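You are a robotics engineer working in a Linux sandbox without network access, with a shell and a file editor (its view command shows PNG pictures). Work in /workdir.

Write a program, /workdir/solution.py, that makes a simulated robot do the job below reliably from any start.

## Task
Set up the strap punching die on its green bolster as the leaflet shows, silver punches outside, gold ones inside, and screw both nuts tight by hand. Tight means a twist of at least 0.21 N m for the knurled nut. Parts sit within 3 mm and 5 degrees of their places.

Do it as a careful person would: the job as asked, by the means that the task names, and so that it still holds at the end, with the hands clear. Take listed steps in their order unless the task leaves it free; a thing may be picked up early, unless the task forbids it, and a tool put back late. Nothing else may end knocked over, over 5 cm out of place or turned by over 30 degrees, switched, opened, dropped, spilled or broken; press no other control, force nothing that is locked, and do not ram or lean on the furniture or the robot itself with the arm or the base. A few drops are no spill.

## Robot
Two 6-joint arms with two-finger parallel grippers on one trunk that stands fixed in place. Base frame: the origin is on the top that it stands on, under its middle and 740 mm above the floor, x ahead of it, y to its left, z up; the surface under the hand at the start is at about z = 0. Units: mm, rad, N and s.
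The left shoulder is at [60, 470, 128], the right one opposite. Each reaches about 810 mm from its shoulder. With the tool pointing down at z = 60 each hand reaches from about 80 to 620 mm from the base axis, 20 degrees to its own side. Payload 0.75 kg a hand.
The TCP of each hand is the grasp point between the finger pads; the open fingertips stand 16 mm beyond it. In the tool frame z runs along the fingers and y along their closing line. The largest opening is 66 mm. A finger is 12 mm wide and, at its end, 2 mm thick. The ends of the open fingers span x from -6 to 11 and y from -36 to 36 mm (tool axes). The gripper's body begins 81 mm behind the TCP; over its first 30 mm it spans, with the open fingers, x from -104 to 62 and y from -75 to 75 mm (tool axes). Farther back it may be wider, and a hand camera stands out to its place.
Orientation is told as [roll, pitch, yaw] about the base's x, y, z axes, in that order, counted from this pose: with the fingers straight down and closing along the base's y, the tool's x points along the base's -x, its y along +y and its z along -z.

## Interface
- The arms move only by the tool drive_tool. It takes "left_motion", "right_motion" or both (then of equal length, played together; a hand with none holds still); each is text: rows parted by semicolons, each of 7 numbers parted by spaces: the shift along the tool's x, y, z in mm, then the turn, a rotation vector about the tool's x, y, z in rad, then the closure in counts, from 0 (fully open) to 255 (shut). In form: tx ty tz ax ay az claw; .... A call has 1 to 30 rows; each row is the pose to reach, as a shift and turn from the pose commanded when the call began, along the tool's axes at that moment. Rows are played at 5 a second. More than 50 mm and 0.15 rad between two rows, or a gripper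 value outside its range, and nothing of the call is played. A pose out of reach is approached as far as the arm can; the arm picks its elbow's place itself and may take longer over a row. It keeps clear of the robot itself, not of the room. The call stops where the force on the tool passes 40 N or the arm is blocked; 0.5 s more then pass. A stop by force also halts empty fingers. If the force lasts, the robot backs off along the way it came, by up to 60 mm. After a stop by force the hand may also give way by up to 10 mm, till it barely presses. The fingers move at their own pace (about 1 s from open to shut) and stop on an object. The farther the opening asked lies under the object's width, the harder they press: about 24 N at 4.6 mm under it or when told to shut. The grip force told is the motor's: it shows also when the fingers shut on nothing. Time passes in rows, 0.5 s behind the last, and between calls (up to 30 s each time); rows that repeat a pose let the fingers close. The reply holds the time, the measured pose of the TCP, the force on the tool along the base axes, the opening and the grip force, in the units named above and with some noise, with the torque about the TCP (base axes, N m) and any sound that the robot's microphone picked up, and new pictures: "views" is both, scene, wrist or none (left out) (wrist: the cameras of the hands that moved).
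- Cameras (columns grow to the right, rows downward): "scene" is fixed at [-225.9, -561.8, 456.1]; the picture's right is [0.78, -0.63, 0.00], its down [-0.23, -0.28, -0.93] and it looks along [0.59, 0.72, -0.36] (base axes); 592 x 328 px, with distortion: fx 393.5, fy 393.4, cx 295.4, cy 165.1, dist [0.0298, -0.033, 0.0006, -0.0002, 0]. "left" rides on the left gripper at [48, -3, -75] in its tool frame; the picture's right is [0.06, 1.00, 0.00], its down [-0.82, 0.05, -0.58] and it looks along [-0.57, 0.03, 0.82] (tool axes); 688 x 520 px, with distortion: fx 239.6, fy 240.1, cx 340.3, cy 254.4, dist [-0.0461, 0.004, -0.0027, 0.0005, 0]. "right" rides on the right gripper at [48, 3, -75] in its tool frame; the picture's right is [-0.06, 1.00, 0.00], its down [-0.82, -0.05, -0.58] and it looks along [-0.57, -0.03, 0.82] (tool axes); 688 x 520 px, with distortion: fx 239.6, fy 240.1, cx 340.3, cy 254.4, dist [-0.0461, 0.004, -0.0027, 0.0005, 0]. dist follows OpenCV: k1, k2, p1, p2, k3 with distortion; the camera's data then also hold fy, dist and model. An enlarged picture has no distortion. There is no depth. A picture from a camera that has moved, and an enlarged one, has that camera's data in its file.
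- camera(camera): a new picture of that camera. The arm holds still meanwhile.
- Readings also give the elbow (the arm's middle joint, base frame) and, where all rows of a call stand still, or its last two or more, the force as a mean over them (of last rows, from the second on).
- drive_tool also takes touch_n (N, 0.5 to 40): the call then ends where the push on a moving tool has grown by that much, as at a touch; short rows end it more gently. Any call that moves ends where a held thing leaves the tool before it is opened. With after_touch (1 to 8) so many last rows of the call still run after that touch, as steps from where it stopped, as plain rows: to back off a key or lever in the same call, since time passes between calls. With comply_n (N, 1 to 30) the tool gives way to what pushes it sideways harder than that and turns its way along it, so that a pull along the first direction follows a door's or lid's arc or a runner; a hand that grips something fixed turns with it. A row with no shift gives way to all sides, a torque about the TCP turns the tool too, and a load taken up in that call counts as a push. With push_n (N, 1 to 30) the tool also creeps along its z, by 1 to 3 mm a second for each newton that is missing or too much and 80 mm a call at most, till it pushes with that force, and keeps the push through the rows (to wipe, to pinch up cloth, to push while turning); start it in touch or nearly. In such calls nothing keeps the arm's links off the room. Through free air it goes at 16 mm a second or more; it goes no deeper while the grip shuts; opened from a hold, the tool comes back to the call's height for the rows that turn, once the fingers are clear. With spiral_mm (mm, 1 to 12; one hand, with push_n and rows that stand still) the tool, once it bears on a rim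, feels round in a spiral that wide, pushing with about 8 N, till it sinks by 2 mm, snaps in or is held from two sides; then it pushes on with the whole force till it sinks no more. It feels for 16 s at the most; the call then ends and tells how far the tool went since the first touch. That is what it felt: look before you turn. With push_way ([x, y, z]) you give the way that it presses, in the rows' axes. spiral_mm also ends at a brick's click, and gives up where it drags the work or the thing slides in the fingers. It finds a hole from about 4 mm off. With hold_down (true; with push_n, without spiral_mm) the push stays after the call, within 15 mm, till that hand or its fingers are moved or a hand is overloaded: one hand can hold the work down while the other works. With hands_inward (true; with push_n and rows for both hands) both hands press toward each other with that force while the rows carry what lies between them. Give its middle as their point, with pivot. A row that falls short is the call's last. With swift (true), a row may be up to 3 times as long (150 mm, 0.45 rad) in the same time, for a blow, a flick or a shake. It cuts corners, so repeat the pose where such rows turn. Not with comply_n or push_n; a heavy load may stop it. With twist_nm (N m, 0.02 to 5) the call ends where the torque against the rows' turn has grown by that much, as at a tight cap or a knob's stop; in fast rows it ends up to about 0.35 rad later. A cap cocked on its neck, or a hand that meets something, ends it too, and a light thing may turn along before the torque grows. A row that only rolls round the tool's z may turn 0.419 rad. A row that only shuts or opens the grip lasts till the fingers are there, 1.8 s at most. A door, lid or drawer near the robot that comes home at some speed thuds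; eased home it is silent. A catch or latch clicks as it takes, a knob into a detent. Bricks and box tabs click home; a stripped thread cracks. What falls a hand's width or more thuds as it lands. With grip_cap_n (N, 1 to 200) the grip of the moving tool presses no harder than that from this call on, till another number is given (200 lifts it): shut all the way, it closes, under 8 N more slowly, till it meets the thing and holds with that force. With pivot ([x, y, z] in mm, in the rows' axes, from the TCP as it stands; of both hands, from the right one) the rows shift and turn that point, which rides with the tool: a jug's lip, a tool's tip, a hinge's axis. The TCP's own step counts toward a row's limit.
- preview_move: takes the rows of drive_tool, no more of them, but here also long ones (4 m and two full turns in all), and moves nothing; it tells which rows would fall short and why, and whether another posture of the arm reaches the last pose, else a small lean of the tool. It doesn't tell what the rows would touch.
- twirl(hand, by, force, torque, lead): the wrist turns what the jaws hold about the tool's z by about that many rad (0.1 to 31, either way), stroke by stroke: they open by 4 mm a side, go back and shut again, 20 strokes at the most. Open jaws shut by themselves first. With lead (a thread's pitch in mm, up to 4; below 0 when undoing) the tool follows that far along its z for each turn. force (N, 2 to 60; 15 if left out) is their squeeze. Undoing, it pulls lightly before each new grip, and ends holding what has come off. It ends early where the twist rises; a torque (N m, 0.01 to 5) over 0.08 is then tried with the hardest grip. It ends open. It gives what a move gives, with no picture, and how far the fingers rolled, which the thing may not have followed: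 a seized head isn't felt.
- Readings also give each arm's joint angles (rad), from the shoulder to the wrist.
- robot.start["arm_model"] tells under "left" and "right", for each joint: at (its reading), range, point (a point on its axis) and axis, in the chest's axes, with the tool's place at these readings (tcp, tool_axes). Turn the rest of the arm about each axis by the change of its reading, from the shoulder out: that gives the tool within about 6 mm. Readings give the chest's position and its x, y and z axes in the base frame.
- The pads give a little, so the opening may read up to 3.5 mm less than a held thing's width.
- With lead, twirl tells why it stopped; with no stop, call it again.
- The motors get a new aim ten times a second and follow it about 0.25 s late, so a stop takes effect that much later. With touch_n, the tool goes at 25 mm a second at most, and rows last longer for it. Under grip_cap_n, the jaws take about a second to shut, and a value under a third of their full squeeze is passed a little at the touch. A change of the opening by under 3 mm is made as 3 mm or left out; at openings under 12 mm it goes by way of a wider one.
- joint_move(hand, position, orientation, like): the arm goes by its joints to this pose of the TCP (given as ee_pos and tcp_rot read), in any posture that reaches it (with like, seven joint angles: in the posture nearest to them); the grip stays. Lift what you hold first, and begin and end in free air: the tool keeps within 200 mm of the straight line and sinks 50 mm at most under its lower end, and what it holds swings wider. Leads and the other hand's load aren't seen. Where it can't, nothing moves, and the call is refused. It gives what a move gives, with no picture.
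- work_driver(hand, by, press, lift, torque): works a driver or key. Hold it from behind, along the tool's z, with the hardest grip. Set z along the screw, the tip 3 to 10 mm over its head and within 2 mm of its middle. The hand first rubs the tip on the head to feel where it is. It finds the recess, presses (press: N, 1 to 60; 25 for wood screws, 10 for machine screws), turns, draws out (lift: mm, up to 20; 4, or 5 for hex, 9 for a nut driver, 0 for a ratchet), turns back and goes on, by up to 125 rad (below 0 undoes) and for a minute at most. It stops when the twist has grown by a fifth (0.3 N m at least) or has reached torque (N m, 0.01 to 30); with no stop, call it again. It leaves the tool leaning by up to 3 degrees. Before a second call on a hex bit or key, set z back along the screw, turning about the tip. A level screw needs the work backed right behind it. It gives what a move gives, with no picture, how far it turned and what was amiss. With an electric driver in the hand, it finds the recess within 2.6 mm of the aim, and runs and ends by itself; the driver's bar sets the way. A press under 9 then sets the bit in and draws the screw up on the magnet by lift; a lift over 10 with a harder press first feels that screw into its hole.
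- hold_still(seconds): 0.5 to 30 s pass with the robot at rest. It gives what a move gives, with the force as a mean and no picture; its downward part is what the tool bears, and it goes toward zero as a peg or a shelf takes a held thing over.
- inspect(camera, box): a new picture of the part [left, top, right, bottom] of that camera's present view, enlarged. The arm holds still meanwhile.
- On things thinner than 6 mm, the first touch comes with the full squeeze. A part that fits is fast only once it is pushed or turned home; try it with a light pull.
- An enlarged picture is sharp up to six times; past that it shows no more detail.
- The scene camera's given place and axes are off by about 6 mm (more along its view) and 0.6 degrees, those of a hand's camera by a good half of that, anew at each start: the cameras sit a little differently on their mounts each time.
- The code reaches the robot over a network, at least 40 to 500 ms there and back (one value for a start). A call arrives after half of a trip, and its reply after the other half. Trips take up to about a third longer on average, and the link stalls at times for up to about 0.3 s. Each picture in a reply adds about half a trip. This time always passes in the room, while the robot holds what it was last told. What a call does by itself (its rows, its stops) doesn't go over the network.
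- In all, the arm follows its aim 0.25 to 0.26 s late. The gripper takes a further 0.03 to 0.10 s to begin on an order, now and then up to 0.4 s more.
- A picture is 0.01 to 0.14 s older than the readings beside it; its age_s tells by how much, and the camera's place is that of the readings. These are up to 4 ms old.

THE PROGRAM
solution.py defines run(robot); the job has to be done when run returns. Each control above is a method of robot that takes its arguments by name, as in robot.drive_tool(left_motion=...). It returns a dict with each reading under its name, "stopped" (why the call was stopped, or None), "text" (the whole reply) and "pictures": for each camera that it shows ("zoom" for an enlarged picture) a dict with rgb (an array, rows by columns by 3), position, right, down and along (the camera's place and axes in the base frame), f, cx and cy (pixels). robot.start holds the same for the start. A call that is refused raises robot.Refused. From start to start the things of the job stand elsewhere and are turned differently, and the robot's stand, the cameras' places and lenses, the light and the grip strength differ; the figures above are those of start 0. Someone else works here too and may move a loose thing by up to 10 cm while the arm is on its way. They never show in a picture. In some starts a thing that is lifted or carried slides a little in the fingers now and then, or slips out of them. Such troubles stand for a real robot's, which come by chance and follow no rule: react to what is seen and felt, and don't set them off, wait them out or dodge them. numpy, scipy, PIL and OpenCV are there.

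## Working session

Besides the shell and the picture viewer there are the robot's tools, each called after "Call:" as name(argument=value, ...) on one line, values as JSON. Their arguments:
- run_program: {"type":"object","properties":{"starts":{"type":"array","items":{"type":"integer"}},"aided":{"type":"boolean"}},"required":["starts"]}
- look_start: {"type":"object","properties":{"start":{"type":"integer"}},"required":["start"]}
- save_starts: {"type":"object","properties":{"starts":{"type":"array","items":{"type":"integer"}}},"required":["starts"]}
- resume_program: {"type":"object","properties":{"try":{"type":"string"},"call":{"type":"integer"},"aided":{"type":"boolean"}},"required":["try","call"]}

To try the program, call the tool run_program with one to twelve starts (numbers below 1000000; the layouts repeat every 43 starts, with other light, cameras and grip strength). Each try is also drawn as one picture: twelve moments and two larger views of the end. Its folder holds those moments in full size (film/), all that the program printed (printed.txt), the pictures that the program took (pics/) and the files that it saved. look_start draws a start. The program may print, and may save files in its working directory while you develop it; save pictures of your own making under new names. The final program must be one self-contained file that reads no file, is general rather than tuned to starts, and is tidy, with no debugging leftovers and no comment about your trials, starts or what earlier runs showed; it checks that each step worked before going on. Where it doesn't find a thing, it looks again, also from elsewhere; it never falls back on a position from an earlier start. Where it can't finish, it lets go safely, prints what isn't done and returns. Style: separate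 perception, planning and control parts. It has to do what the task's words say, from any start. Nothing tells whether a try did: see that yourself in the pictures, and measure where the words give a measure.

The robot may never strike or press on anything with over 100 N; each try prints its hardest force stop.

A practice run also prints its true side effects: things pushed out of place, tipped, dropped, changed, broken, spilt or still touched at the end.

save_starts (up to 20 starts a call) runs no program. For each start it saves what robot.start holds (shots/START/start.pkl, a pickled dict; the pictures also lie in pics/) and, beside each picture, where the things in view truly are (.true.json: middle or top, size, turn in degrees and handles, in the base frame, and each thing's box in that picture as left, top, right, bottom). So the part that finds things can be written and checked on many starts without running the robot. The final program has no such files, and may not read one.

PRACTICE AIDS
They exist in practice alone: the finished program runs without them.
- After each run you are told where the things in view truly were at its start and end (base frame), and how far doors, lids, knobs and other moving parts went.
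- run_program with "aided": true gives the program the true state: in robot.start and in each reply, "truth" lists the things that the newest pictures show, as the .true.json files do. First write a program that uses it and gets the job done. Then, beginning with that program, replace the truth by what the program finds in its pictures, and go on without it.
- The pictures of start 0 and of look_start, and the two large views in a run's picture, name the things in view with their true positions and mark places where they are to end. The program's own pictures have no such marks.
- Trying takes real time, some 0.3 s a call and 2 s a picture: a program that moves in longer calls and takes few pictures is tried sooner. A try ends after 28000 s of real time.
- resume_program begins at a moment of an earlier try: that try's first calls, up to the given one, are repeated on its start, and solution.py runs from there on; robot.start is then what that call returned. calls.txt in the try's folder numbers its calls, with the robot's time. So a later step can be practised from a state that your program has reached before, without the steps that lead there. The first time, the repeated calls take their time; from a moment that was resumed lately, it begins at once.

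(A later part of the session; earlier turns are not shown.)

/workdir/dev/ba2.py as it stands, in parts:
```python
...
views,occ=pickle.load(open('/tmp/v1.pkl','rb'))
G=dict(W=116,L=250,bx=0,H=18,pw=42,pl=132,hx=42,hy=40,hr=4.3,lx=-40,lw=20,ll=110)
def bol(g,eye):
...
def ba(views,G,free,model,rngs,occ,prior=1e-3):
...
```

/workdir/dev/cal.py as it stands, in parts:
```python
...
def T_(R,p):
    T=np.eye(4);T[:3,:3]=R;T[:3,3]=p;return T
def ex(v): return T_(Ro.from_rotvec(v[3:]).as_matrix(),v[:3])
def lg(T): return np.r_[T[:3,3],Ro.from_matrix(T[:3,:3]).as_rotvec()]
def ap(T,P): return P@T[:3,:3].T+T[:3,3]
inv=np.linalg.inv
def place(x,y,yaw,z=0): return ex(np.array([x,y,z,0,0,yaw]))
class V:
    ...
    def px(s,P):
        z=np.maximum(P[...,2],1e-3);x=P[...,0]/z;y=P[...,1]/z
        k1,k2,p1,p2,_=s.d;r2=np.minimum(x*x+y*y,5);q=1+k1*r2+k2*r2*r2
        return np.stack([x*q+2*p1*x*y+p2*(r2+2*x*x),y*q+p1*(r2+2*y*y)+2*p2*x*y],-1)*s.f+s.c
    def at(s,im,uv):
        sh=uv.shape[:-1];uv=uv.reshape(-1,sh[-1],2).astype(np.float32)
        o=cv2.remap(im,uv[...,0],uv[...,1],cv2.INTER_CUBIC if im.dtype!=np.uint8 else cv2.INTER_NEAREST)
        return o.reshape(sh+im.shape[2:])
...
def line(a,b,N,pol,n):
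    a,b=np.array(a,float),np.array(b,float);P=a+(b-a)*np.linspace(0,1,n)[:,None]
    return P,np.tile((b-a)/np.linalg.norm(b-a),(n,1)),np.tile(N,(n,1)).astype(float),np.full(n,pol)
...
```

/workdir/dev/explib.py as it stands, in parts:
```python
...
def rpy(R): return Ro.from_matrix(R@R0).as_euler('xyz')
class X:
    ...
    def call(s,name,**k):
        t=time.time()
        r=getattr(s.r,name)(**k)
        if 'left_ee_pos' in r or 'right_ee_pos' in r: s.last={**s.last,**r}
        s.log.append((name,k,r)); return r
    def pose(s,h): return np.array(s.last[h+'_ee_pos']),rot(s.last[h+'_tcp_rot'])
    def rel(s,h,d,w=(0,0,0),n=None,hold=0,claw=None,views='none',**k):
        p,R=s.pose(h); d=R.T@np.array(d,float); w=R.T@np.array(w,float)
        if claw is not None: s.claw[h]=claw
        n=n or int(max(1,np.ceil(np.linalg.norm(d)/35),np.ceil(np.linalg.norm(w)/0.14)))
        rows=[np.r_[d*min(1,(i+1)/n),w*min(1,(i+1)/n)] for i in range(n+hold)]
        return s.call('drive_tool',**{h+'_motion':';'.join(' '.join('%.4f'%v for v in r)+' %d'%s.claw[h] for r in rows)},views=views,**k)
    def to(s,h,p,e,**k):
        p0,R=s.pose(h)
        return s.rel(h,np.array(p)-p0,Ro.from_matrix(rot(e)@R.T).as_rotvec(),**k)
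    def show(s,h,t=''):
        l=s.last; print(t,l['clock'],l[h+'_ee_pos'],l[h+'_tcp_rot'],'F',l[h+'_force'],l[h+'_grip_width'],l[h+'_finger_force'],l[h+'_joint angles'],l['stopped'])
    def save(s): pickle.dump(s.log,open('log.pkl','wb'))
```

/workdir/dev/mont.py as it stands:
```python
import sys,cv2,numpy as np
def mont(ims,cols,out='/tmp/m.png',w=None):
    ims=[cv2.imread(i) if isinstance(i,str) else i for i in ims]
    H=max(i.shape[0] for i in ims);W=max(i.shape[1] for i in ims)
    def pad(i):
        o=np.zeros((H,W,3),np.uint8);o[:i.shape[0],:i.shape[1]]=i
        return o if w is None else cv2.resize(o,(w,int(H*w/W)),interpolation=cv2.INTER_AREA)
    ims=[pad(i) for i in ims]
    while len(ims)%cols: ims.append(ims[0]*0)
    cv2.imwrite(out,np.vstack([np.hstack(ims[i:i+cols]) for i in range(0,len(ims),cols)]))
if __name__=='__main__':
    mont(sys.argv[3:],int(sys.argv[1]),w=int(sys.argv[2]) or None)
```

View /tmp/m.png

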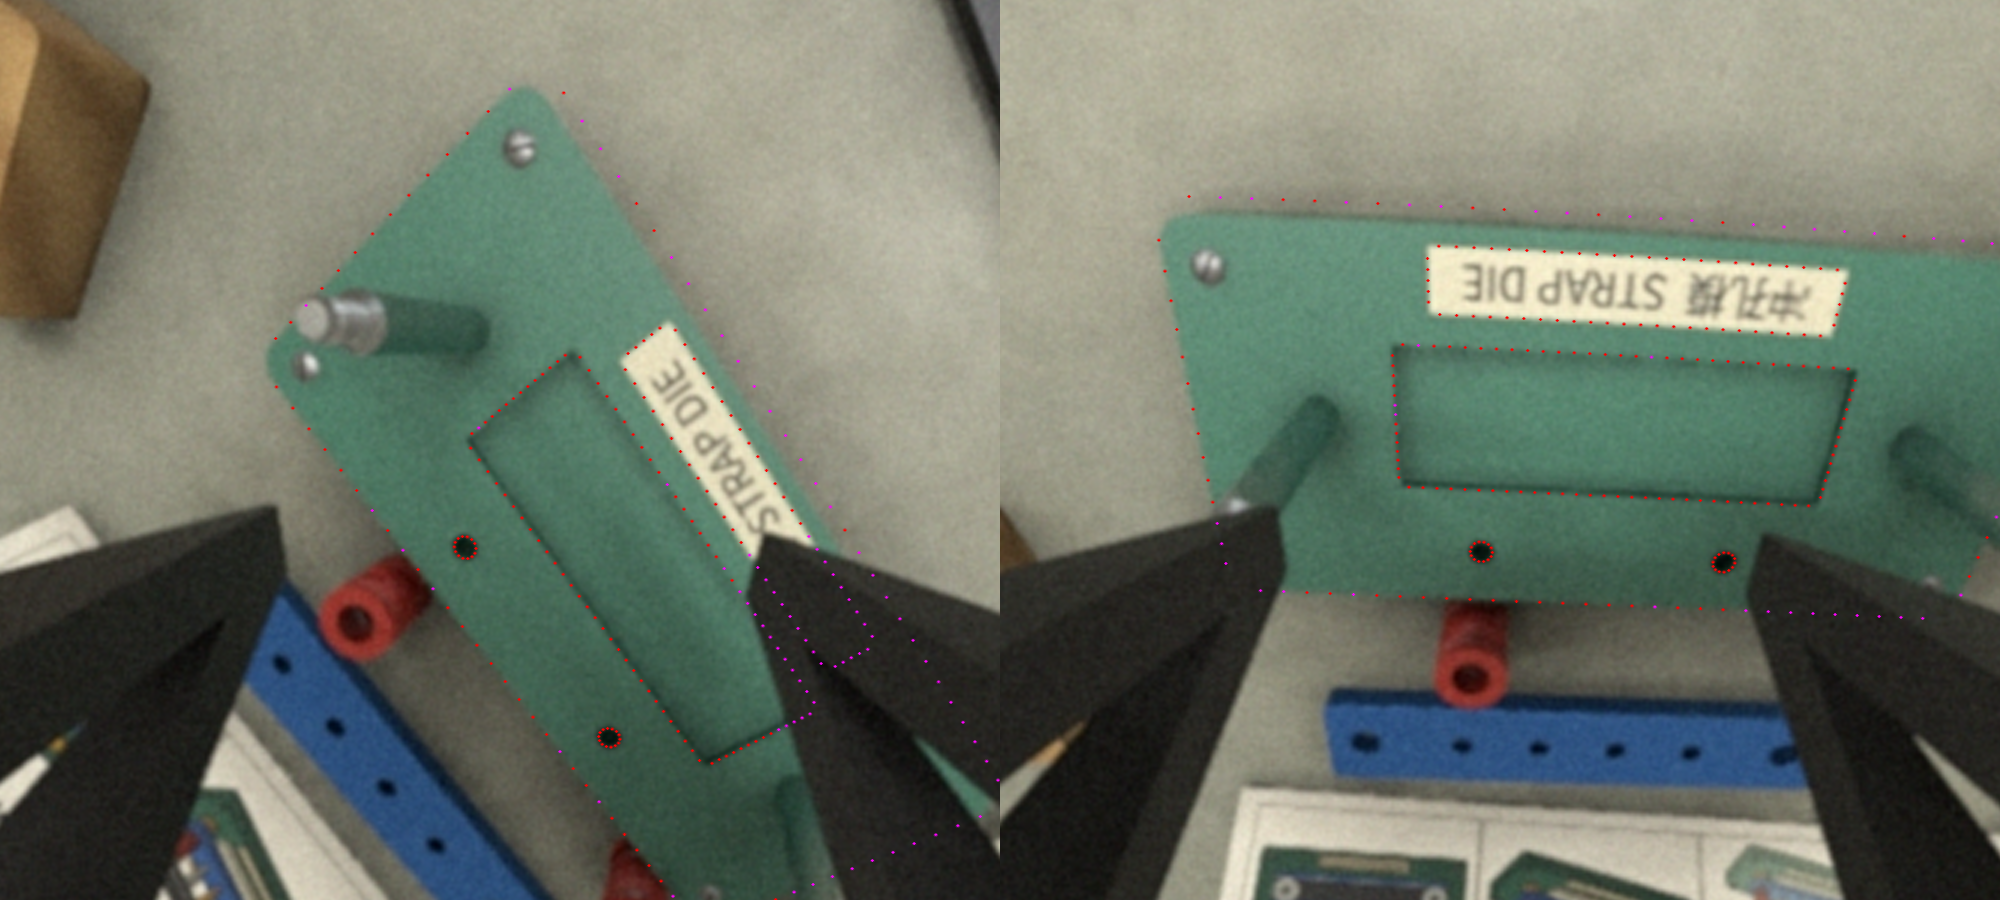

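```bash
cd /workdir; sed -i 's/G=dict(W=116,L=250,bx=0/G=dict(W=110,L=250,bx=5/; s/lx=-40,lw=20,ll=110/lx=-37,lw=16.5,ll=110/; s/not in(.H.,.pl.)/not in("H","L")/; s/G\[.pl.\]=132/G["L"]=250/' dev/ba2.py; python3 dev/ba2.py
cat > dev/kin.py <<'E'
from cal import *
R0=np.diag([-1.,1,-1])
def rot(rpy): return Ro.from_euler('xyz',rpy).as_matrix()@R0
JJ=[0,1,3,4,5,6]
class Kin:
    def __init__(s,m):
        s.at=np.array(m['at'])[JJ];s.pt=np.array(m['point'])[JJ]+[0,0,128];s.ax=np.array(m['axis'])[JJ];s.ax/=np.linalg.norm(s.ax,axis=1,keepdims=True)
        u,_,vt=np.linalg.svd(np.array(m['tool_axes']).T);s.T=T_(u@vt,np.array(m['tcp'])+[0,0,128])
    def fk(s,q):
        T=np.eye(4);P=[];A=[]
        for j in range(6):
            P.append(ap(T,s.pt[j]));A.append(T[:3,:3]@s.ax[j])
            R=Ro.from_rotvec(s.ax[j]*(q[j]-s.at[j])).as_matrix();T=T@T_(R,s.pt[j]-R@s.pt[j])
        return T@s.T,np.array(P),np.array(A)
    def jac(s,q):
        T,P,A=s.fk(q);return np.r_[np.cross(A,T[:3,3]-P).T,A.T]
    def ik(s,Tt,q):
        q=np.array(q,float)
        for i in range(8):
            T=s.fk(q)[0];q+=np.linalg.solve(s.jac(q),np.r_[Tt[:3,3]-T[:3,3],Ro.from_matrix(Tt[:3,:3]@T[:3,:3].T).as_rotvec()])
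        return q
E
cat > dev/an1.py <<'E'
import sys; sys.path.insert(0,'dev')
from kin import *
np.set_printoptions(precision=2,suppress=True,linewidth=170)
views,occ,G=pickle.load(open('/tmp/v2.pkl','rb'))
log=pickle.load(open('runs/004_start0/log.pkl','rb'))
from scipy.optimize import least_squares
for h in('left','right'):
    K=Kin(log[0][2]['arm_model'][h]);vs=[v for v in views if v.hand==h and h+'_ee_pos' in v.r]
    Ms=[]
    for v in vs:
        Tt=T_(rot(v.r[h+'_tcp_rot']),v.r[h+'_ee_pos']);v.qq=K.ik(Tt,np.array(v.q)[JJ]);Ms.append(inv(Tt)@v.T)
    print((np.array([v.qq-np.array(v.q)[JJ] for v in vs])*1e3).std(0),np.array([lg(m) for m in Ms]).mean(0))
    M=Ms[0]
    for v in vs:
        B=v.T@v.Tco; print(lg(B)[:3],np.degrees(lg(B)[3:]),v.qq)
    def res(x):
        B=place(*x[:3],x[3]);o=[]
        for v in vs:
            T=K.fk(v.qq+x[4:10]+x[16:22]*0)[0];E=inv(T@M@ex(x[10:16]))@B@inv(v.Tco);e=lg(E);o.append(np.r_[e[:3],e[3:]*200])
        return np.r_[np.ravel(o),x[4:10]*10,x[10:13]/5,x[13:16]*50,x[16:]]
    s=least_squares(res,np.r_[315,88,0,0,np.zeros(18)]);print(s.x[:4],np.degrees(s.x[4:10]),s.x[10:13],np.degrees(s.x[13:16]));print(s.fun[:len(vs)*6].reshape(-1,6).std(0))
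E
python3 dev/an1.py
```

```text
1.0817787570814974 {'W': 110.0, 'L': 250.0, 'bx': 5.0, 'H': 18.0, 'pw': 42.0, 'pl': 132.0, 'hx': 42.0, 'hy': 40.0, 'hr': 4.3, 'lx': -37.0, 'lw': 16.5, 'll': 110.0}
0.4471212723175699 {'W': 110.5, 'L': 251.08, 'bx': 4.99, 'H': 18.0, 'pw': 41.73, 'pl': 131.83, 'hx': 42.02, 'hy': 40.19, 'hr': 3.65, 'lx': -37.3, 'lw': 16.52, 'll': 110.72}
0.11427596680612015 {'W': 110.15, 'L': 250.0, 'bx': 4.92, 'H': 18.0, 'pw': 41.44, 'pl': 131.27, 'hx': 41.91, 'hy': 40.02, 'hr': 3.61, 'lx': -37.04, 'lw': 16.39, 'll': 110.48}
[0.57 0.76 0.9  0.89 0.76 0.91] [ 48.11  -3.02 -74.42  -0.49  -0.46   1.46]
[309.89  88.24   5.59] [-0.3   1.27  1.02] [0.89 0.23 1.16 0.   1.77 0.89]
[310.89  88.93   4.64] [-0.58  1.41  1.21] [0.98 0.23 1.54 0.15 1.1  1.78]
[311.11  90.67   5.53] [-0.08  1.39  1.15] [ 0.95  0.28  1.31 -0.03  1.76 -0.03]
[308.79  89.4    6.15] [-0.23  1.43  0.78] [0.93 0.58 0.79 0.3  1.72 1.08]
[310.24  90.24   4.38] [-0.15  1.76  1.31] [1.   0.17 1.61 0.2  1.2  1.25]
[309.37  90.53   5.8 ] [0.08 1.33 0.92] [0.97 0.38 1.04 0.13 1.79 1.29]
[310.29  89.77   5.  ] [-0.4   1.49  1.07] [0.97 0.39 1.22 0.06 1.57 0.6 ]
[309.91  89.63   5.82] [-0.12  1.59  1.09] [0.83 0.04 1.56 0.16 1.56 0.47]
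[310.48  89.89   4.34] [-0.37  1.45  1.27] [ 1.07  0.32  1.26 -0.08  1.55  1.32]
[310.2   91.82   5.53] [0.19 1.61 1.03] [0.93 0.14 1.47 0.19 1.76 0.09]
[309.04  91.16   4.01] [-0.02  1.55  1.22] [ 1.13  0.34  1.22 -0.    1.5   0.23]
[309.74  90.68   3.89] [-0.42  1.6   1.26] [ 1.12  0.35  1.29 -0.05  1.4   1.46]
[311.91  89.56   3.93] [-0.62  1.52  1.34] [ 0.94 -0.18  1.95  0.07  1.15  1.78]
[312.8   89.     5.22] [-0.38  1.27  1.25] [ 0.86 -0.13  1.84  0.08  1.28  1.84]
[310.2   87.9    5.95] [-0.49  1.5   1.06] [0.9  0.3  1.22 0.08 1.52 1.49]
[311.54  91.02   4.  ] [-0.41  1.29  1.35] [ 1.05  0.12  1.5  -0.14  1.55  1.51]
[316.82  86.85  -1.05] [ 0.11 -8.61  1.38] [0.64 0.1  1.68 0.29 1.38 1.5 ]
[310.73  90.15   4.43] [-0.24  1.28  1.17] [1.04 0.4  1.24 0.01 1.5  1.05]
[319.32  83.73   0.03  28.47] [-0.    1.07 -2.55 -0.32  0.74  0.9 ] [ -3.96   7.77 -15.11] [-0.52  0.58  0.58]
[5.44 5.36 1.24 5.2  5.5  2.1 ]
[0.67 2.14 4.24 0.86 2.41 1.17] [ 48.03   2.97 -73.88  -0.47  -0.5    1.57]
[308.6   79.23   0.29] [-1.22  0.14  1.81] [0.91 0.33 1.02 0.   1.81 0.91]
[315.15  83.72   2.81] [-1.04 -0.59  2.1 ] [1.14 0.41 1.04 0.11 1.56 1.08]
[315.31  81.75   2.95] [-1.41 -0.17  1.88] [ 1.03  0.78  0.53  0.11  1.89 -0.4 ]
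[312.67  85.77   3.3 ] [-0.85 -0.25  2.08] [1.12 0.46 1.05 0.15 1.7  1.5 ]
[310.67  81.97   2.81] [-0.92 -0.07  1.95] [0.94 0.54 0.79 0.21 1.9  1.26]
[312.38  81.32   1.37] [-1.57 -0.2   1.97] [1.09 0.25 1.26 0.01 1.51 1.  ]
[309.47  81.29   1.17] [-0.96  0.45  2.14] [0.93 0.4  1.19 0.06 1.61 0.22]
[311.76  82.21   2.92] [-1.13 -0.05  2.  ] [0.97 0.68 0.72 0.1  1.94 0.16]
[309.61  82.1    1.7 ] [-0.83 -0.07  2.09] [0.86 0.47 1.05 0.26 1.66 0.98]
[315.07  83.99   2.3 ] [-1.2  -0.13  2.23] [ 1.06  0.56  0.95  0.19  1.66 -0.18]
[311.85  84.19   1.62] [-1.42 -0.16  2.27] [1.09 0.22 1.53 0.15 1.33 0.05]
[309.86  78.64   0.01] [-1.65  0.59  1.81] [ 0.94  0.32  1.14 -0.03  1.67  0.48]
[316.39  81.25   2.71] [-1.51 -0.27  1.83] [ 1.1   0.59  0.75  0.05  1.75 -0.21]
[311.18  81.07  -0.18] [-1.38 -0.25  2.19] [0.95 0.33 1.32 0.11 1.29 0.95]
[312.35  80.38   2.12] [-1.05 -0.    1.84] [0.93 0.88 0.25 0.27 2.15 0.26]
[308.73  82.36   0.89] [-0.95 -0.04  2.31] [0.87 0.36 1.31 0.23 1.46 0.91]
[315.27  81.44   2.52] [-1.6  -0.26  2.06] [1.11 0.4  1.09 0.06 1.49 0.47]
[310.91  82.52   1.52] [-1.34  0.1   2.09] [ 1.05  0.41  1.21 -0.    1.5   1.03]
[314.68  90.56   0.01   7.9 ] [ 0.   -0.35  0.41  0.88 -1.15  1.64] [ 1.69  1.26 -1.3 ] [-0.2  -0.07 -0.06]
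[0.58 0.61 0.47 0.49 0.42 0.24]
```

```bash
cd /workdir; cat >> dev/explib.py <<'E'
def zoom(x,cam,P,half,ref=None):
    if cam=='scene': p=x.r.start['pictures']['scene']; pos=p['position'];A=np.stack([p['right'],p['down'],p['along']])
    else:
        p=x.r.start['pictures'][cam]; s=x.r.start; Rs=rot(s[cam+'_tcp_rot']); t,R=x.pose(cam)
        pos=t+R@Rs.T@(p['position']-np.array(s[cam+'_ee_pos'])); A=np.stack([p['right'],p['down'],p['along']])@Rs@R.T
    c=A@(np.array(P)-pos); u=c[:2]/c[2]; u=u*(1+p['dist'][0]*(u@u))*p['f']+[p['cx'],p['cy']]
    H,W=p['rgb'].shape[:2]; a=half*W/H; u=np.clip(u,[a,half],[W-a,H-half])
    return x.call('inspect',camera=cam,box=[int(u[0]-a),int(u[1]-half),int(u[0]+a),int(u[1]+half)])
def fine(x,h,p,e,**k):
    x.to(h,p,e); return x.to(h,p,e,**k)
E
cat > dev/e2.py <<'E'
def run(robot):
    x=X(robot)
    x.call('joint_move',hand='right',position=[300,-400,280],orientation=[0,0,0])
    h='left'
    for yaw in (-2.2,-1.7,-1.2,-0.7,-0.2,0.3,0.8,1.3):
        x.call('joint_move',hand=h,position=[330,400,200],orientation=[0,0,yaw]); x.show(h)
        zoom(x,'scene',[330,400,290],55)
    x.call('joint_move',hand=h,position=[200,300,200],orientation=[0,0.3,1.0])
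    for c in (0,50,100,150,200,255,0):
        x.rel(h,[0,0,0],claw=c,hold=5,views='wrist'); x.show(h,c)
    # pillars
    for p,e in (([290,170,150],[0,0,0]),([310,150,135],[0,-0.3,0.6]),([310,60,135],[0,-0.3,-1.2]),([290,20,150],[0,0,-0.2])):
        x.call('joint_move',hand=h,position=p,orientation=e); x.show(h)
        x.call('camera',camera=h)
        zoom(x,h,[312,175 if p[1]>100 else 5,85],75)
    for p,e,P in (([440,100,110],[0,0.2,0],[452,91,12]),([420,315,70],[0,0,0],[417,315,8]),([380,191,125],[0,0,0],[387,191,30]),([157,20,110],[0,0,-1.0],[157,-14,10])):
        x.to(h,[*x.pose(h)[0][:2],170],rpy(x.pose(h)[1]))
        x.to(h,[*p[:2],170],e); x.to(h,p,e,views='wrist'); x.show(h)
        zoom(x,h,P,45 if P[2] in(8,30) else 130)
    x.to(h,[*x.pose(h)[0][:2],200],rpy(x.pose(h)[1]))
    x.call('joint_move',hand=h,position=[300,400,280],orientation=[0,0,0])
    h='right'
    for p,e,P in (([400,-173,110],[0,0,0.3],[414,-173,50]),([290,-239,60],[0,0,0],[293,-239,12])):
        x.to(h,[*x.pose(h)[0][:2],170],rpy(x.pose(h)[1]))
        x.to(h,[*p[:2],170],e); x.to(h,p,e,views='wrist'); x.show(h)
        zoom(x,h,P,45 if P[2]==12 else 110)
    x.to(h,[290,-239,170],[0,0,0])
    # friction tests with a known command
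    tgt=[300,-30,160]
    rng=np.random.default_rng(1)
    for mode in range(4):
      for k in range(5):
        x.call('joint_move',hand=h,position=(np.array(tgt)+[0,-40,25]+rng.uniform(-20,20,3)).tolist(),orientation=[0,0,0])
        x.call('joint_move',hand=h,position=tgt,orientation=[0,0,0]); x.show(h,'jm')
        if mode==0:
            x.call('hold_still',seconds=3); x.show(h,'held'); continue
        n=[0,12,28,28][mode]; rep=[0,1,2,1][mode]
        rows=[]
        for i in range(n):
            a=(1-(i//rep)/(n/rep))*(-1)**(i//rep)
            rows.append(a*np.array([4,6,8,-0.02,0.015,0.02]))
        rows.append(np.zeros(6))
        x.call('drive_tool',right_motion=';'.join(' '.join('%.4f'%v for v in r)+' 0' for r in rows),views='none'); x.show(h,'dith%d'%mode)
    x.save()
E
cat dev/explib.py dev/e2.py > solution.py
```

```text
(no output)
```

Call:
run_program(starts=[0])

```text
start 0: the program ran to its end; ended at 222 s after 124 calls; force stops 0; side effects: none; picture: runs/005_start0/film.png
truly, at the start (base frame, mm): cutting pad middle [279.0, 254.0, 6.0], turned -6.0 degrees; guide plate middle [452.0, 91.0, 6.0], turned -90.0 degrees; striker bar middle [157.0, -14.0, 5.0], turned 83.0 degrees; wide hole punch middle [425.0, -124.0, 34.0], turned -74.0 degrees; fine hole punch middle [438.0, -166.0, 34.0], turned -74.0 degrees; fine hole punch middle [377.0, -138.0, 34.0], turned -74.0 degrees; wide hole punch middle [402.0, -223.0, 34.0], turned -74.0 degrees; gauge peg middle [390.0, -180.0, 45.0], turned -74.0 degrees; spacer bush middle [171.0, 392.0, 8.0], turned 171.0 degrees; die spring middle [387.0, 191.0, 20.0], turned 164.0 degrees; gauge peg middle [450.0, -209.0, 45.0], turned -74.0 degrees; spacer bush middle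 [417.0, 315.0, 8.0], turned 66.0 degrees; die spring middle [396.0, 48.0, 20.0], turned -104.0 degrees; knurled nut middle [293.0, -239.0, 8.0], turned -160.0 degrees; knurled nut middle [181.0, -176.0, 8.0], turned 2.0 degrees; punch stand middle [414.0, -173.0, 22.0], turned -74.0 degrees
truly, at the end (base frame, mm): cutting pad middle [279.0, 254.0, 6.0], turned -6.0 degrees; guide plate middle [452.0, 91.0, 6.0], turned -90.0 degrees; striker bar middle [157.0, -14.0, 5.0], turned 83.0 degrees; wide hole punch middle [425.0, -124.0, 34.0], turned -74.0 degrees; fine hole punch middle [438.0, -166.0, 34.0], turned -74.0 degrees; fine hole punch middle [377.0, -138.0, 34.0], turned -74.0 degrees; wide hole punch middle [402.0, -223.0, 34.0], turned -74.0 degrees; gauge peg middle [390.0, -180.0, 45.0], turned -74.0 degrees; spacer bush middle [171.0, 392.0, 8.0], turned 171.0 degrees; die spring middle [387.0, 191.0, 20.0], turned 164.0 degrees; gauge peg middle [450.0, -209.0, 45.0], turned -74.0 degrees; spacer bush middle [417.0, 315.0, 8.0], turned 66.0 degrees; die spring middle [396.0, 48.0, 20.0], turned -104.0 degrees; knurled nut middle [293.0, -239.0, 8.0], turned -160.0 degrees; knurled nut middle [181.0, -176.0, 8.0], turned 2.0 degrees; punch stand middle [414.0, -173.0, 22.0], turned -74.0 degrees
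 66.0 0.0 [1.072, 0.538, 0.0, 1.054, 0.002, 1.578, 1.07] None
jm 145.6 [297.6, -32.9, 153.1] [-0.021, 0.012, 0.007] F [-5.8, -10.7, -2.2] 66.0 0.0 [1.072, 0.527, 0.0, 1.058, 0.002, 1.581, 1.065] None
dith2 152.2 [299.4, -30.3, 150.6] [-0.018, 0.009, -0.004] F [1.5, 2.8, 2.1] 66.0 0.0 [1.072, 0.538, 0.0, 1.051, 0.0, 1.574, 1.073] None
jm 154.4 [299.7, -32.7, 152.8] [-0.016, 0.007, -0.003] F [-6.7, -13.0, -3.9] 66.0 0.0 [1.07, 0.525, 0.0, 1.061, 0.0, 1.571, 1.073] None
dith2 160.9 [299.6, -31.3, 150.7] [-0.021, 0.011, 0.002] F [0.4, 1.2, 0.5] 66.0 0.1 [1.072, 0.536, 0.0, 1.051, 0.0, 1.578, 1.068] None
jm 163.1 [298.1, -33.8, 152.5] [-0.021, 0.011, 0.002] F [-6.7, -11.7, -3.6] 66.0 0.1 [1.072, 0.524, 0.0, 1.066, 0.0, 1.576, 1.068] None
dith2 169.6 [299.4, -30.7, 152.0] [-0.018, 0.011, 0.0] F [1.1, 2.0, 1.7] 66.0 0.1 [1.072, 0.536, 0.0, 1.049, 0.002, 1.578, 1.07] None
jm 171.8 [297.8, -33.2, 152.8] [-0.023, 0.012, 0.004] F [-6.1, -12.1, -2.8] 66.0 0.0 [1.072, 0.529, 0.0, 1.058, 0.002, 1.581, 1.068] None
dith2 178.3 [299.5, -31.0, 150.0] [-0.017, 0.009, 0.0] F [3.1, 5.3, 2.1] 66.0 0.0 [1.072, 0.536, 0.0, 1.056, 0.0, 1.573, 1.07] None
jm 180.5 [298.3, -33.6, 152.3] [-0.019, 0.01, 0.004] F [-5.4, -11.5, -2.3] 66.0 0.2 [1.072, 0.524, 0.0, 1.066, 0.002, 1.574, 1.066] None
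dith3 187.0 [299.6, -31.5, 151.4] [-0.019, 0.011, 0.0] F [-3.4, -4.3, -1.2] 66.0 0.0 [1.072, 0.534, 0.0, 1.052, 0.0, 1.578, 1.07] None
jm 189.1 [298.3, -33.7, 153.1] [-0.023, 0.012, 0.0] F [-5.9, -11.9, -2.8] 66.0 0.1 [1.072, 0.527, 0.0, 1.059, 0.0, 1.581, 1.07] None
dith3 195.6 [299.5, -31.0, 153.4] [-0.014, 0.009, 0.0] F [0.5, -1.3, 1.5] 66.0 0.1 [1.072, 0.532, 0.0, 1.049, 0.0, 1.578, 1.07] None
jm 197.8 [297.6, -33.3, 152.5] [-0.025, 0.013, 0.007] F [-6.0, -12.3, -1.8] 66.0 0.1 [1.073, 0.527, 0.0, 1.059, 0.0, 1.581, 1.065] None
dith3 204.3 [299.3, -30.3, 151.9] [-0.014, 0.009, 0.0] F [0.1, -0.4, 1.1] 66.0 0.0 [1.072, 0.534, 0.0, 1.052, 0.0, 1.573, 1.072] None
jm 206.6 [298.5, -34.6, 152.3] [-0.021, 0.012, 0.002] F [-5.6, -11.1, -3.2] 66.0 0.1 [1.07, 0.524, 0.0, 1.068, 0.0, 1.574, 1.066] None
dith3 213.2 [299.8, -30.8, 152.4] [-0.016, 0.007, -0.002] F [-3.2, -7.0, -3.0] 66.0 0.1 [1.072, 0.534, 0.0, 1.051, 0.0, 1.576, 1.072] None
jm 215.1 [297.8, -33.2, 153.0] [-0.023, 0.011, 0.004] F [-6.8, -12.5, -2.8] 66.0 0.1 [1.073, 0.527, 0.0, 1.059, -0.002, 1.581, 1.07] None
dith3 221.7 [299.3, -30.8, 152.1] [-0.016, 0.007, 0.0] F [0.6, 1.0, 2.3] 66.0 0.0 [1.073, 0.534, 0.0, 1.051, 0.0, 1.576, 1.072] None
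```

```bash
cd /workdir; d=$(ls -d runs/* | tail -1); echo $d; cut -c1-130 $d/printed.txt | sed -n '9,15p;26,55p'; ls $d/pics/*.png | xargs -n1 basename | tr '\n' ' '
```

```text
runs/005_start0
0 19.3 [201.7, 300.6, 196.9] [0.014, 0.295, 1.005] F [6.6, -3.9, 1.7] 66.0 0.0 [0.609, -0.476, 0.0, 2.162, 0.297, 1.463, 1.578] No
50 21.6 [200.9, 301.0, 197.1] [0.01, 0.295, 1.005] F [4.0, -2.0, 3.3] 52.9 0.1 [0.609, -0.483, 0.0, 2.164, 0.297, 1.463, 1.578] No
100 23.8 [200.6, 301.0, 196.9] [0.01, 0.295, 1.005] F [2.8, -1.9, 1.2] 40.0 0.1 [0.609, -0.483, 0.0, 2.166, 0.297, 1.463, 1.58] No
150 26.0 [200.1, 300.9, 196.9] [0.012, 0.295, 1.007] F [0.6, 1.0, -0.7] 27.0 0.1 [0.611, -0.483, 0.0, 2.166, 0.297, 1.463, 1.583] 
200 28.2 [199.9, 300.8, 196.9] [0.012, 0.295, 1.007] F [0.5, 0.1, -0.3] 13.9 0.0 [0.613, -0.483, 0.0, 2.166, 0.297, 1.463, 1.585] 
255 30.5 [199.8, 300.8, 196.9] [0.012, 0.295, 1.007] F [0.0, 0.1, -0.4] 0.0 18.7 [0.613, -0.483, 0.0, 2.166, 0.297, 1.463, 1.585] 
0 33.5 [199.7, 300.6, 196.9] [0.012, 0.295, 1.007] F [0.4, -0.3, -0.6] 66.0 0.2 [0.614, -0.483, 0.0, 2.166, 0.297, 1.463, 1.587] N
jm 79.9 [299.1, -32.8, 152.4] [-0.017, 0.007, 0.002] F [-6.7, -12.5, -3.7] 66.0 0.1 [1.072, 0.525, 0.0, 1.063, -0.002, 1.571, 1.06
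held 83.6 [299.3, -32.3, 152.8] [-0.016, 0.007, 0.002] F [-5.2, -11.0, -4.2] 66.0 0.0 [1.072, 0.527, 0.0, 1.059, -0.002, 1.573, 1.
jm 85.7 [298.0, -31.9, 152.9] [-0.017, 0.007, 0.005] F [-7.0, -13.7, -4.8] 66.0 0.1 [1.073, 0.527, 0.0, 1.059, -0.002, 1.574, 1.06
held 89.4 [298.5, -31.4, 153.2] [-0.016, 0.007, 0.005] F [-5.8, -11.5, -3.0] 66.0 0.0 [1.073, 0.529, 0.0, 1.056, -0.002, 1.576, 1.
jm 91.5 [297.1, -33.4, 152.7] [-0.023, 0.011, 0.005] F [-7.0, -12.3, -2.1] 66.0 0.0 [1.073, 0.525, 0.0, 1.063, -0.002, 1.58, 1.068
held 95.2 [297.8, -32.6, 152.9] [-0.021, 0.009, 0.005] F [-5.8, -10.1, -1.5] 66.0 0.0 [1.073, 0.529, 0.0, 1.058, -0.002, 1.578, 1.
jm 97.4 [297.2, -32.5, 152.8] [-0.02, 0.011, 0.002] F [-7.1, -11.8, -1.5] 66.0 0.1 [1.075, 0.527, 0.0, 1.059, -0.002, 1.578, 1.073
held 101.1 [297.7, -31.8, 153.1] [-0.019, 0.009, 0.0] F [-6.5, -8.9, -1.3] 66.0 0.0 [1.075, 0.529, 0.0, 1.056, -0.002, 1.578, 1.07
jm 103.2 [299.5, -32.8, 152.7] [-0.017, 0.007, 0.001] F [-6.8, -13.1, -3.5] 66.0 0.1 [1.07, 0.527, 0.0, 1.061, 0.0, 1.573, 1.066] 
held 106.9 [299.8, -32.4, 153.0] [-0.016, 0.007, 0.001] F [-5.1, -10.4, -3.1] 66.0 0.0 [1.07, 0.529, 0.0, 1.058, 0.0, 1.574, 1.068
jm 109.3 [298.7, -32.6, 152.7] [-0.018, 0.007, 0.004] F [-6.1, -12.5, -4.3] 66.0 0.0 [1.072, 0.525, 0.0, 1.061, 0.0, 1.573, 1.068]
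dith1 112.6 [299.5, -30.9, 152.8] [-0.014, 0.007, 0.0] F [3.4, 5.2, 4.1] 66.0 0.0 [1.072, 0.532, 0.0, 1.051, 0.0, 1.574, 1.072] No
jm 114.9 [298.2, -33.4, 153.0] [-0.019, 0.009, 0.002] F [-6.8, -12.2, -2.9] 66.0 0.1 [1.072, 0.524, 0.0, 1.066, 0.0, 1.574, 1.07] 
dith1 118.2 [299.1, -32.1, 153.2] [-0.019, 0.009, 0.002] F [-4.8, -8.4, -2.2] 66.0 0.0 [1.072, 0.531, 0.0, 1.054, -0.002, 1.578, 1
jm 120.4 [298.8, -34.3, 152.7] [-0.023, 0.014, 0.003] F [-5.5, -11.8, -2.9] 66.0 0.2 [1.068, 0.525, 0.0, 1.063, 0.002, 1.58, 1.065
dith1 123.7 [299.4, -32.1, 151.5] [-0.021, 0.01, -0.002] F [-3.4, -6.3, -1.5] 66.0 0.1 [1.07, 0.534, 0.0, 1.054, 0.0, 1.578, 1.07]
jm 125.7 [297.7, -33.2, 153.2] [-0.023, 0.013, 0.003] F [-7.2, -12.6, -2.2] 66.0 0.0 [1.072, 0.527, 0.0, 1.058, 0.0, 1.581, 1.066]
dith1 129.0 [299.2, -30.7, 152.2] [-0.016, 0.009, 0.0] F [-1.9, -3.9, -0.6] 66.0 0.2 [1.072, 0.534, 0.0, 1.051, 0.0, 1.576, 1.072]
jm 131.3 [298.0, -33.9, 152.8] [-0.024, 0.012, 0.002] F [-5.7, -12.2, -2.6] 66.0 0.0 [1.072, 0.527, 0.0, 1.059, 0.0, 1.581, 1.068]
dith1 134.6 [299.6, -30.9, 151.6] [-0.018, 0.009, -0.004] F [-3.2, -4.2, -1.2] 66.0 0.0 [1.072, 0.534, 0.0, 1.051, 0.0, 1.576, 1.0
jm 136.9 [297.9, -32.4, 152.7] [-0.018, 0.009, 0.0] F [-8.0, -13.2, -4.2] 66.0 0.0 [1.073, 0.527, 0.0, 1.061, -0.002, 1.573, 1.072
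dith2 143.4 [298.7, -31.7, 149.2] [-0.025, 0.016, 0.002] F [-4.5, -9.1, -2.6] 66.0 0.0 [1.072, 0.538, 0.0, 1.054, 0.002, 1.578, 1.
jm 145.6 [297.6, -32.9, 153.1] [-0.021, 0.012, 0.007] F [-5.8, -10.7, -2.2] 66.0 0.0 [1.072, 0.527, 0.0, 1.058, 0.002, 1.581, 1.06
dith2 152.2 [299.4, -30.3, 150.6] [-0.018, 0.009, -0.004] F [1.5, 2.8, 2.1] 66.0 0.0 [1.072, 0.538, 0.0, 1.051, 0.0, 1.574, 1.073]
jm 154.4 [299.7, -32.7, 152.8] [-0.016, 0.007, -0.003] F [-6.7, -13.0, -3.9] 66.0 0.0 [1.07, 0.525, 0.0, 1.061, 0.0, 1.571, 1.073]
dith2 160.9 [299.6, -31.3, 150.7] [-0.021, 0.011, 0.002] F [0.4, 1.2, 0.5] 66.0 0.1 [1.072, 0.536, 0.0, 1.051, 0.0, 1.578, 1.068] 
jm 163.1 [298.1, -33.8, 152.5] [-0.021, 0.011, 0.002] F [-6.7, -11.7, -3.6] 66.0 0.1 [1.072, 0.524, 0.0, 1.066, 0.0, 1.576, 1.068]
dith2 169.6 [299.4, -30.7, 152.0] [-0.018, 0.011, 0.0] F [1.1, 2.0, 1.7] 66.0 0.1 [1.072, 0.536, 0.0, 1.049, 0.002, 1.578, 1.07] N
jm 171.8 [297.8, -33.2, 152.8] [-0.023, 0.012, 0.004] F [-6.1, -12.1, -2.8] 66.0 0.0 [1.072, 0.529, 0.0, 1.058, 0.002, 1.581, 1.06
dith2 178.3 [299.5, -31.0, 150.0] [-0.017, 0.009, 0.0] F [3.1, 5.3, 2.1] 66.0 0.0 [1.072, 0.536, 0.0, 1.056, 0.0, 1.573, 1.07] Non
000_left.png 000_right.png 000_scene.png 003_zoom.png 006_zoom.png 008_zoom.png 010_zoom.png 012_zoom.png 015_zoom.png 017_zoom.png 019_zoom.png 021_left.png 023_left.png 024_left.png 025_left.png 027_left.png 028_left.png 029_left.png 032_left.png 033_zoom.png 035_left.png 036_zoom.png 039_left.png 040_zoom.png 042_left.png 043_zoom.png 047_left.png 048_zoom.png 052_left.png 053_zoom.png 056_left.png 058_zoom.png 061_left.png 063_zoom.png 069_right.png 070_zoom.png 074_right.png 075_zoom.png 
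```

```bash
cd /workdir; P=runs/005_start0/pics; python3 dev/mont.py 3 560 $P/00{3,6,8}_zoom.png $P/01{0,2,5,7,9}_zoom.png; cp /tmp/m.png /tmp/a.png;  python3 dev/mont.py 3 620 $P/0{33,36,40,48,53,58,63,70,75}_zoom.png
```

```text
(no output)
```

View /tmp/a.png

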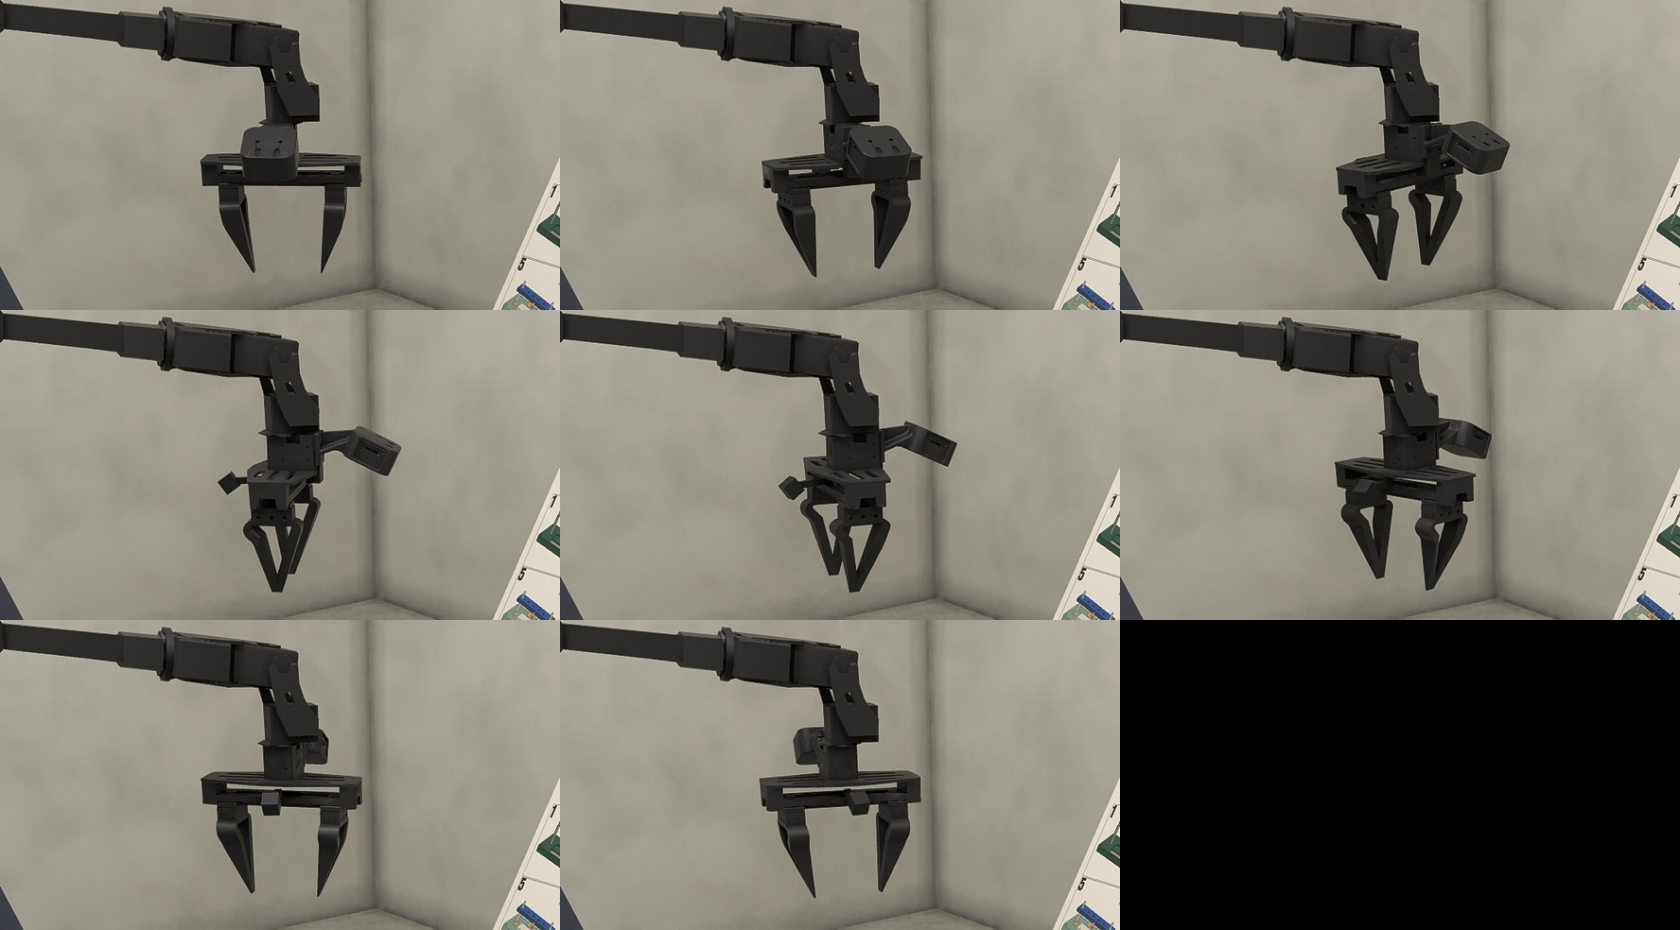

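View /tmp/m.png

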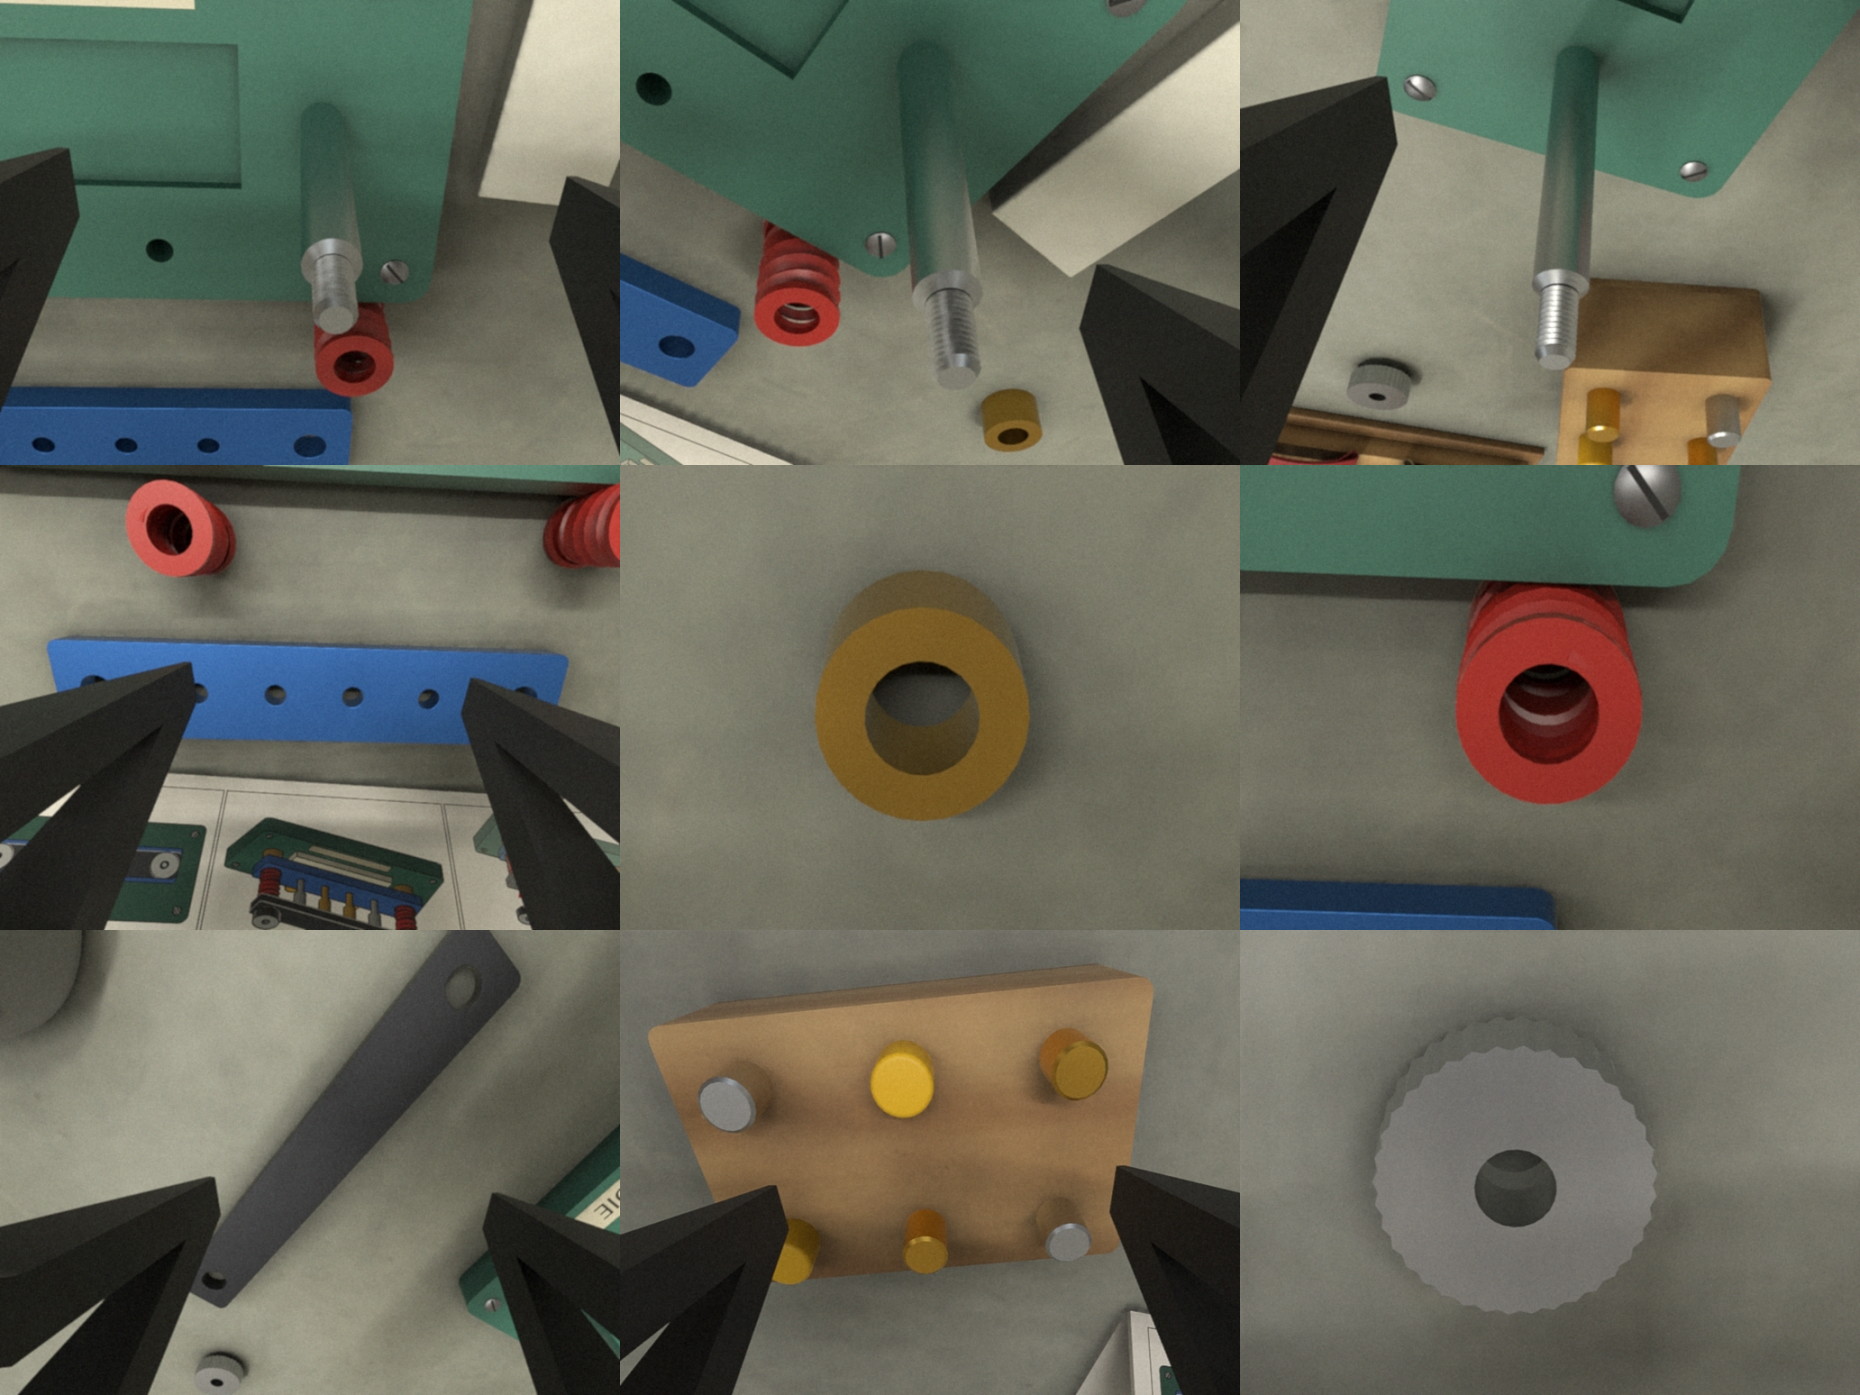

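```bash
cd /workdir; cat > dev/ba3.py <<'E'
import sys; sys.path.insert(0,'dev')
from ba2 import *
from kin import *
views,occ,G=pickle.load(open('/tmp/v2.pkl','rb'))
log=pickle.load(open('runs/005_start0/log.pkl','rb'))
pics=[]
for n,k,r in log[1:]:
    for c,p in r.get('pictures',{}).items():
        v=V(p);v.hand=k.get('camera',c);v.r=r;pics.append(v)
B=ex(np.r_[310.3,89.8,5,np.radians([-.3,1.45,1.15])])
vs=pics[15:23]
for v in vs: v.Tco=inv(v.T)@B
G.update(W=110,bx=5,pw=41.2,pl=131.2,hx=42,hy=40,lx=-37,lw=16.3,ll=110.3)
ba(vs[::2],G,[],bol,[6,4,3,2,1.5],occ)
for a,b in zip(vs[::2],vs[1::2]): b.Tco=inv(b.T)@a.T@a.Tco
ba(vs[1::2],G,[],bol,[3,2,1.5],occ,3)
pickle.dump((pics,G),open('/tmp/v3.pkl','wb'))
# unwrap the pillar onto a vertical plane facing the camera
out=[]
for v,y in zip(vs[1::2],(85,85,-85,-85)):
    e=inv(v.Tco)[:3,3];d=np.array([e[0],e[1]-y,0]);d/=np.linalg.norm(d);s=np.cross(Z,d)
    zz,ss=np.meshgrid(np.arange(130,10,-.125),np.arange(-15,15,.125),indexing='ij')
    im=np.clip(v.at(v.im,v.px(ap(v.Tco,np.array([0,y,0])+zz[...,None]*Z+ss[...,None]*s))),0,255).astype(np.uint8)[...,::-1].copy()
    for z in range(20,130,10): cv2.putText(im,str(z),(0,int((130-z)*8)),0,.5,(0,0,255));cv2.line(im,(0,(130-z)*8),(70,(130-z)*8),(0,0,255))
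    cv2.line(im,(120,0),(120,960),(0,0,255));out.append(im)
mont(out,4)
E
python3 dev/ba3.py
```

```text
0.15998482350959536 {'W': 110.0, 'L': 250.0, 'bx': 5.0, 'H': 18.0, 'pw': 41.2, 'pl': 131.2, 'hx': 42.0, 'hy': 40.0, 'hr': 3.61, 'lx': -37.0, 'lw': 16.3, 'll': 110.3}
0.17953918769498586 {'W': 110.0, 'L': 250.0, 'bx': 5.0, 'H': 18.0, 'pw': 41.2, 'pl': 131.2, 'hx': 42.0, 'hy': 40.0, 'hr': 3.61, 'lx': -37.0, 'lw': 16.3, 'll': 110.3}
```

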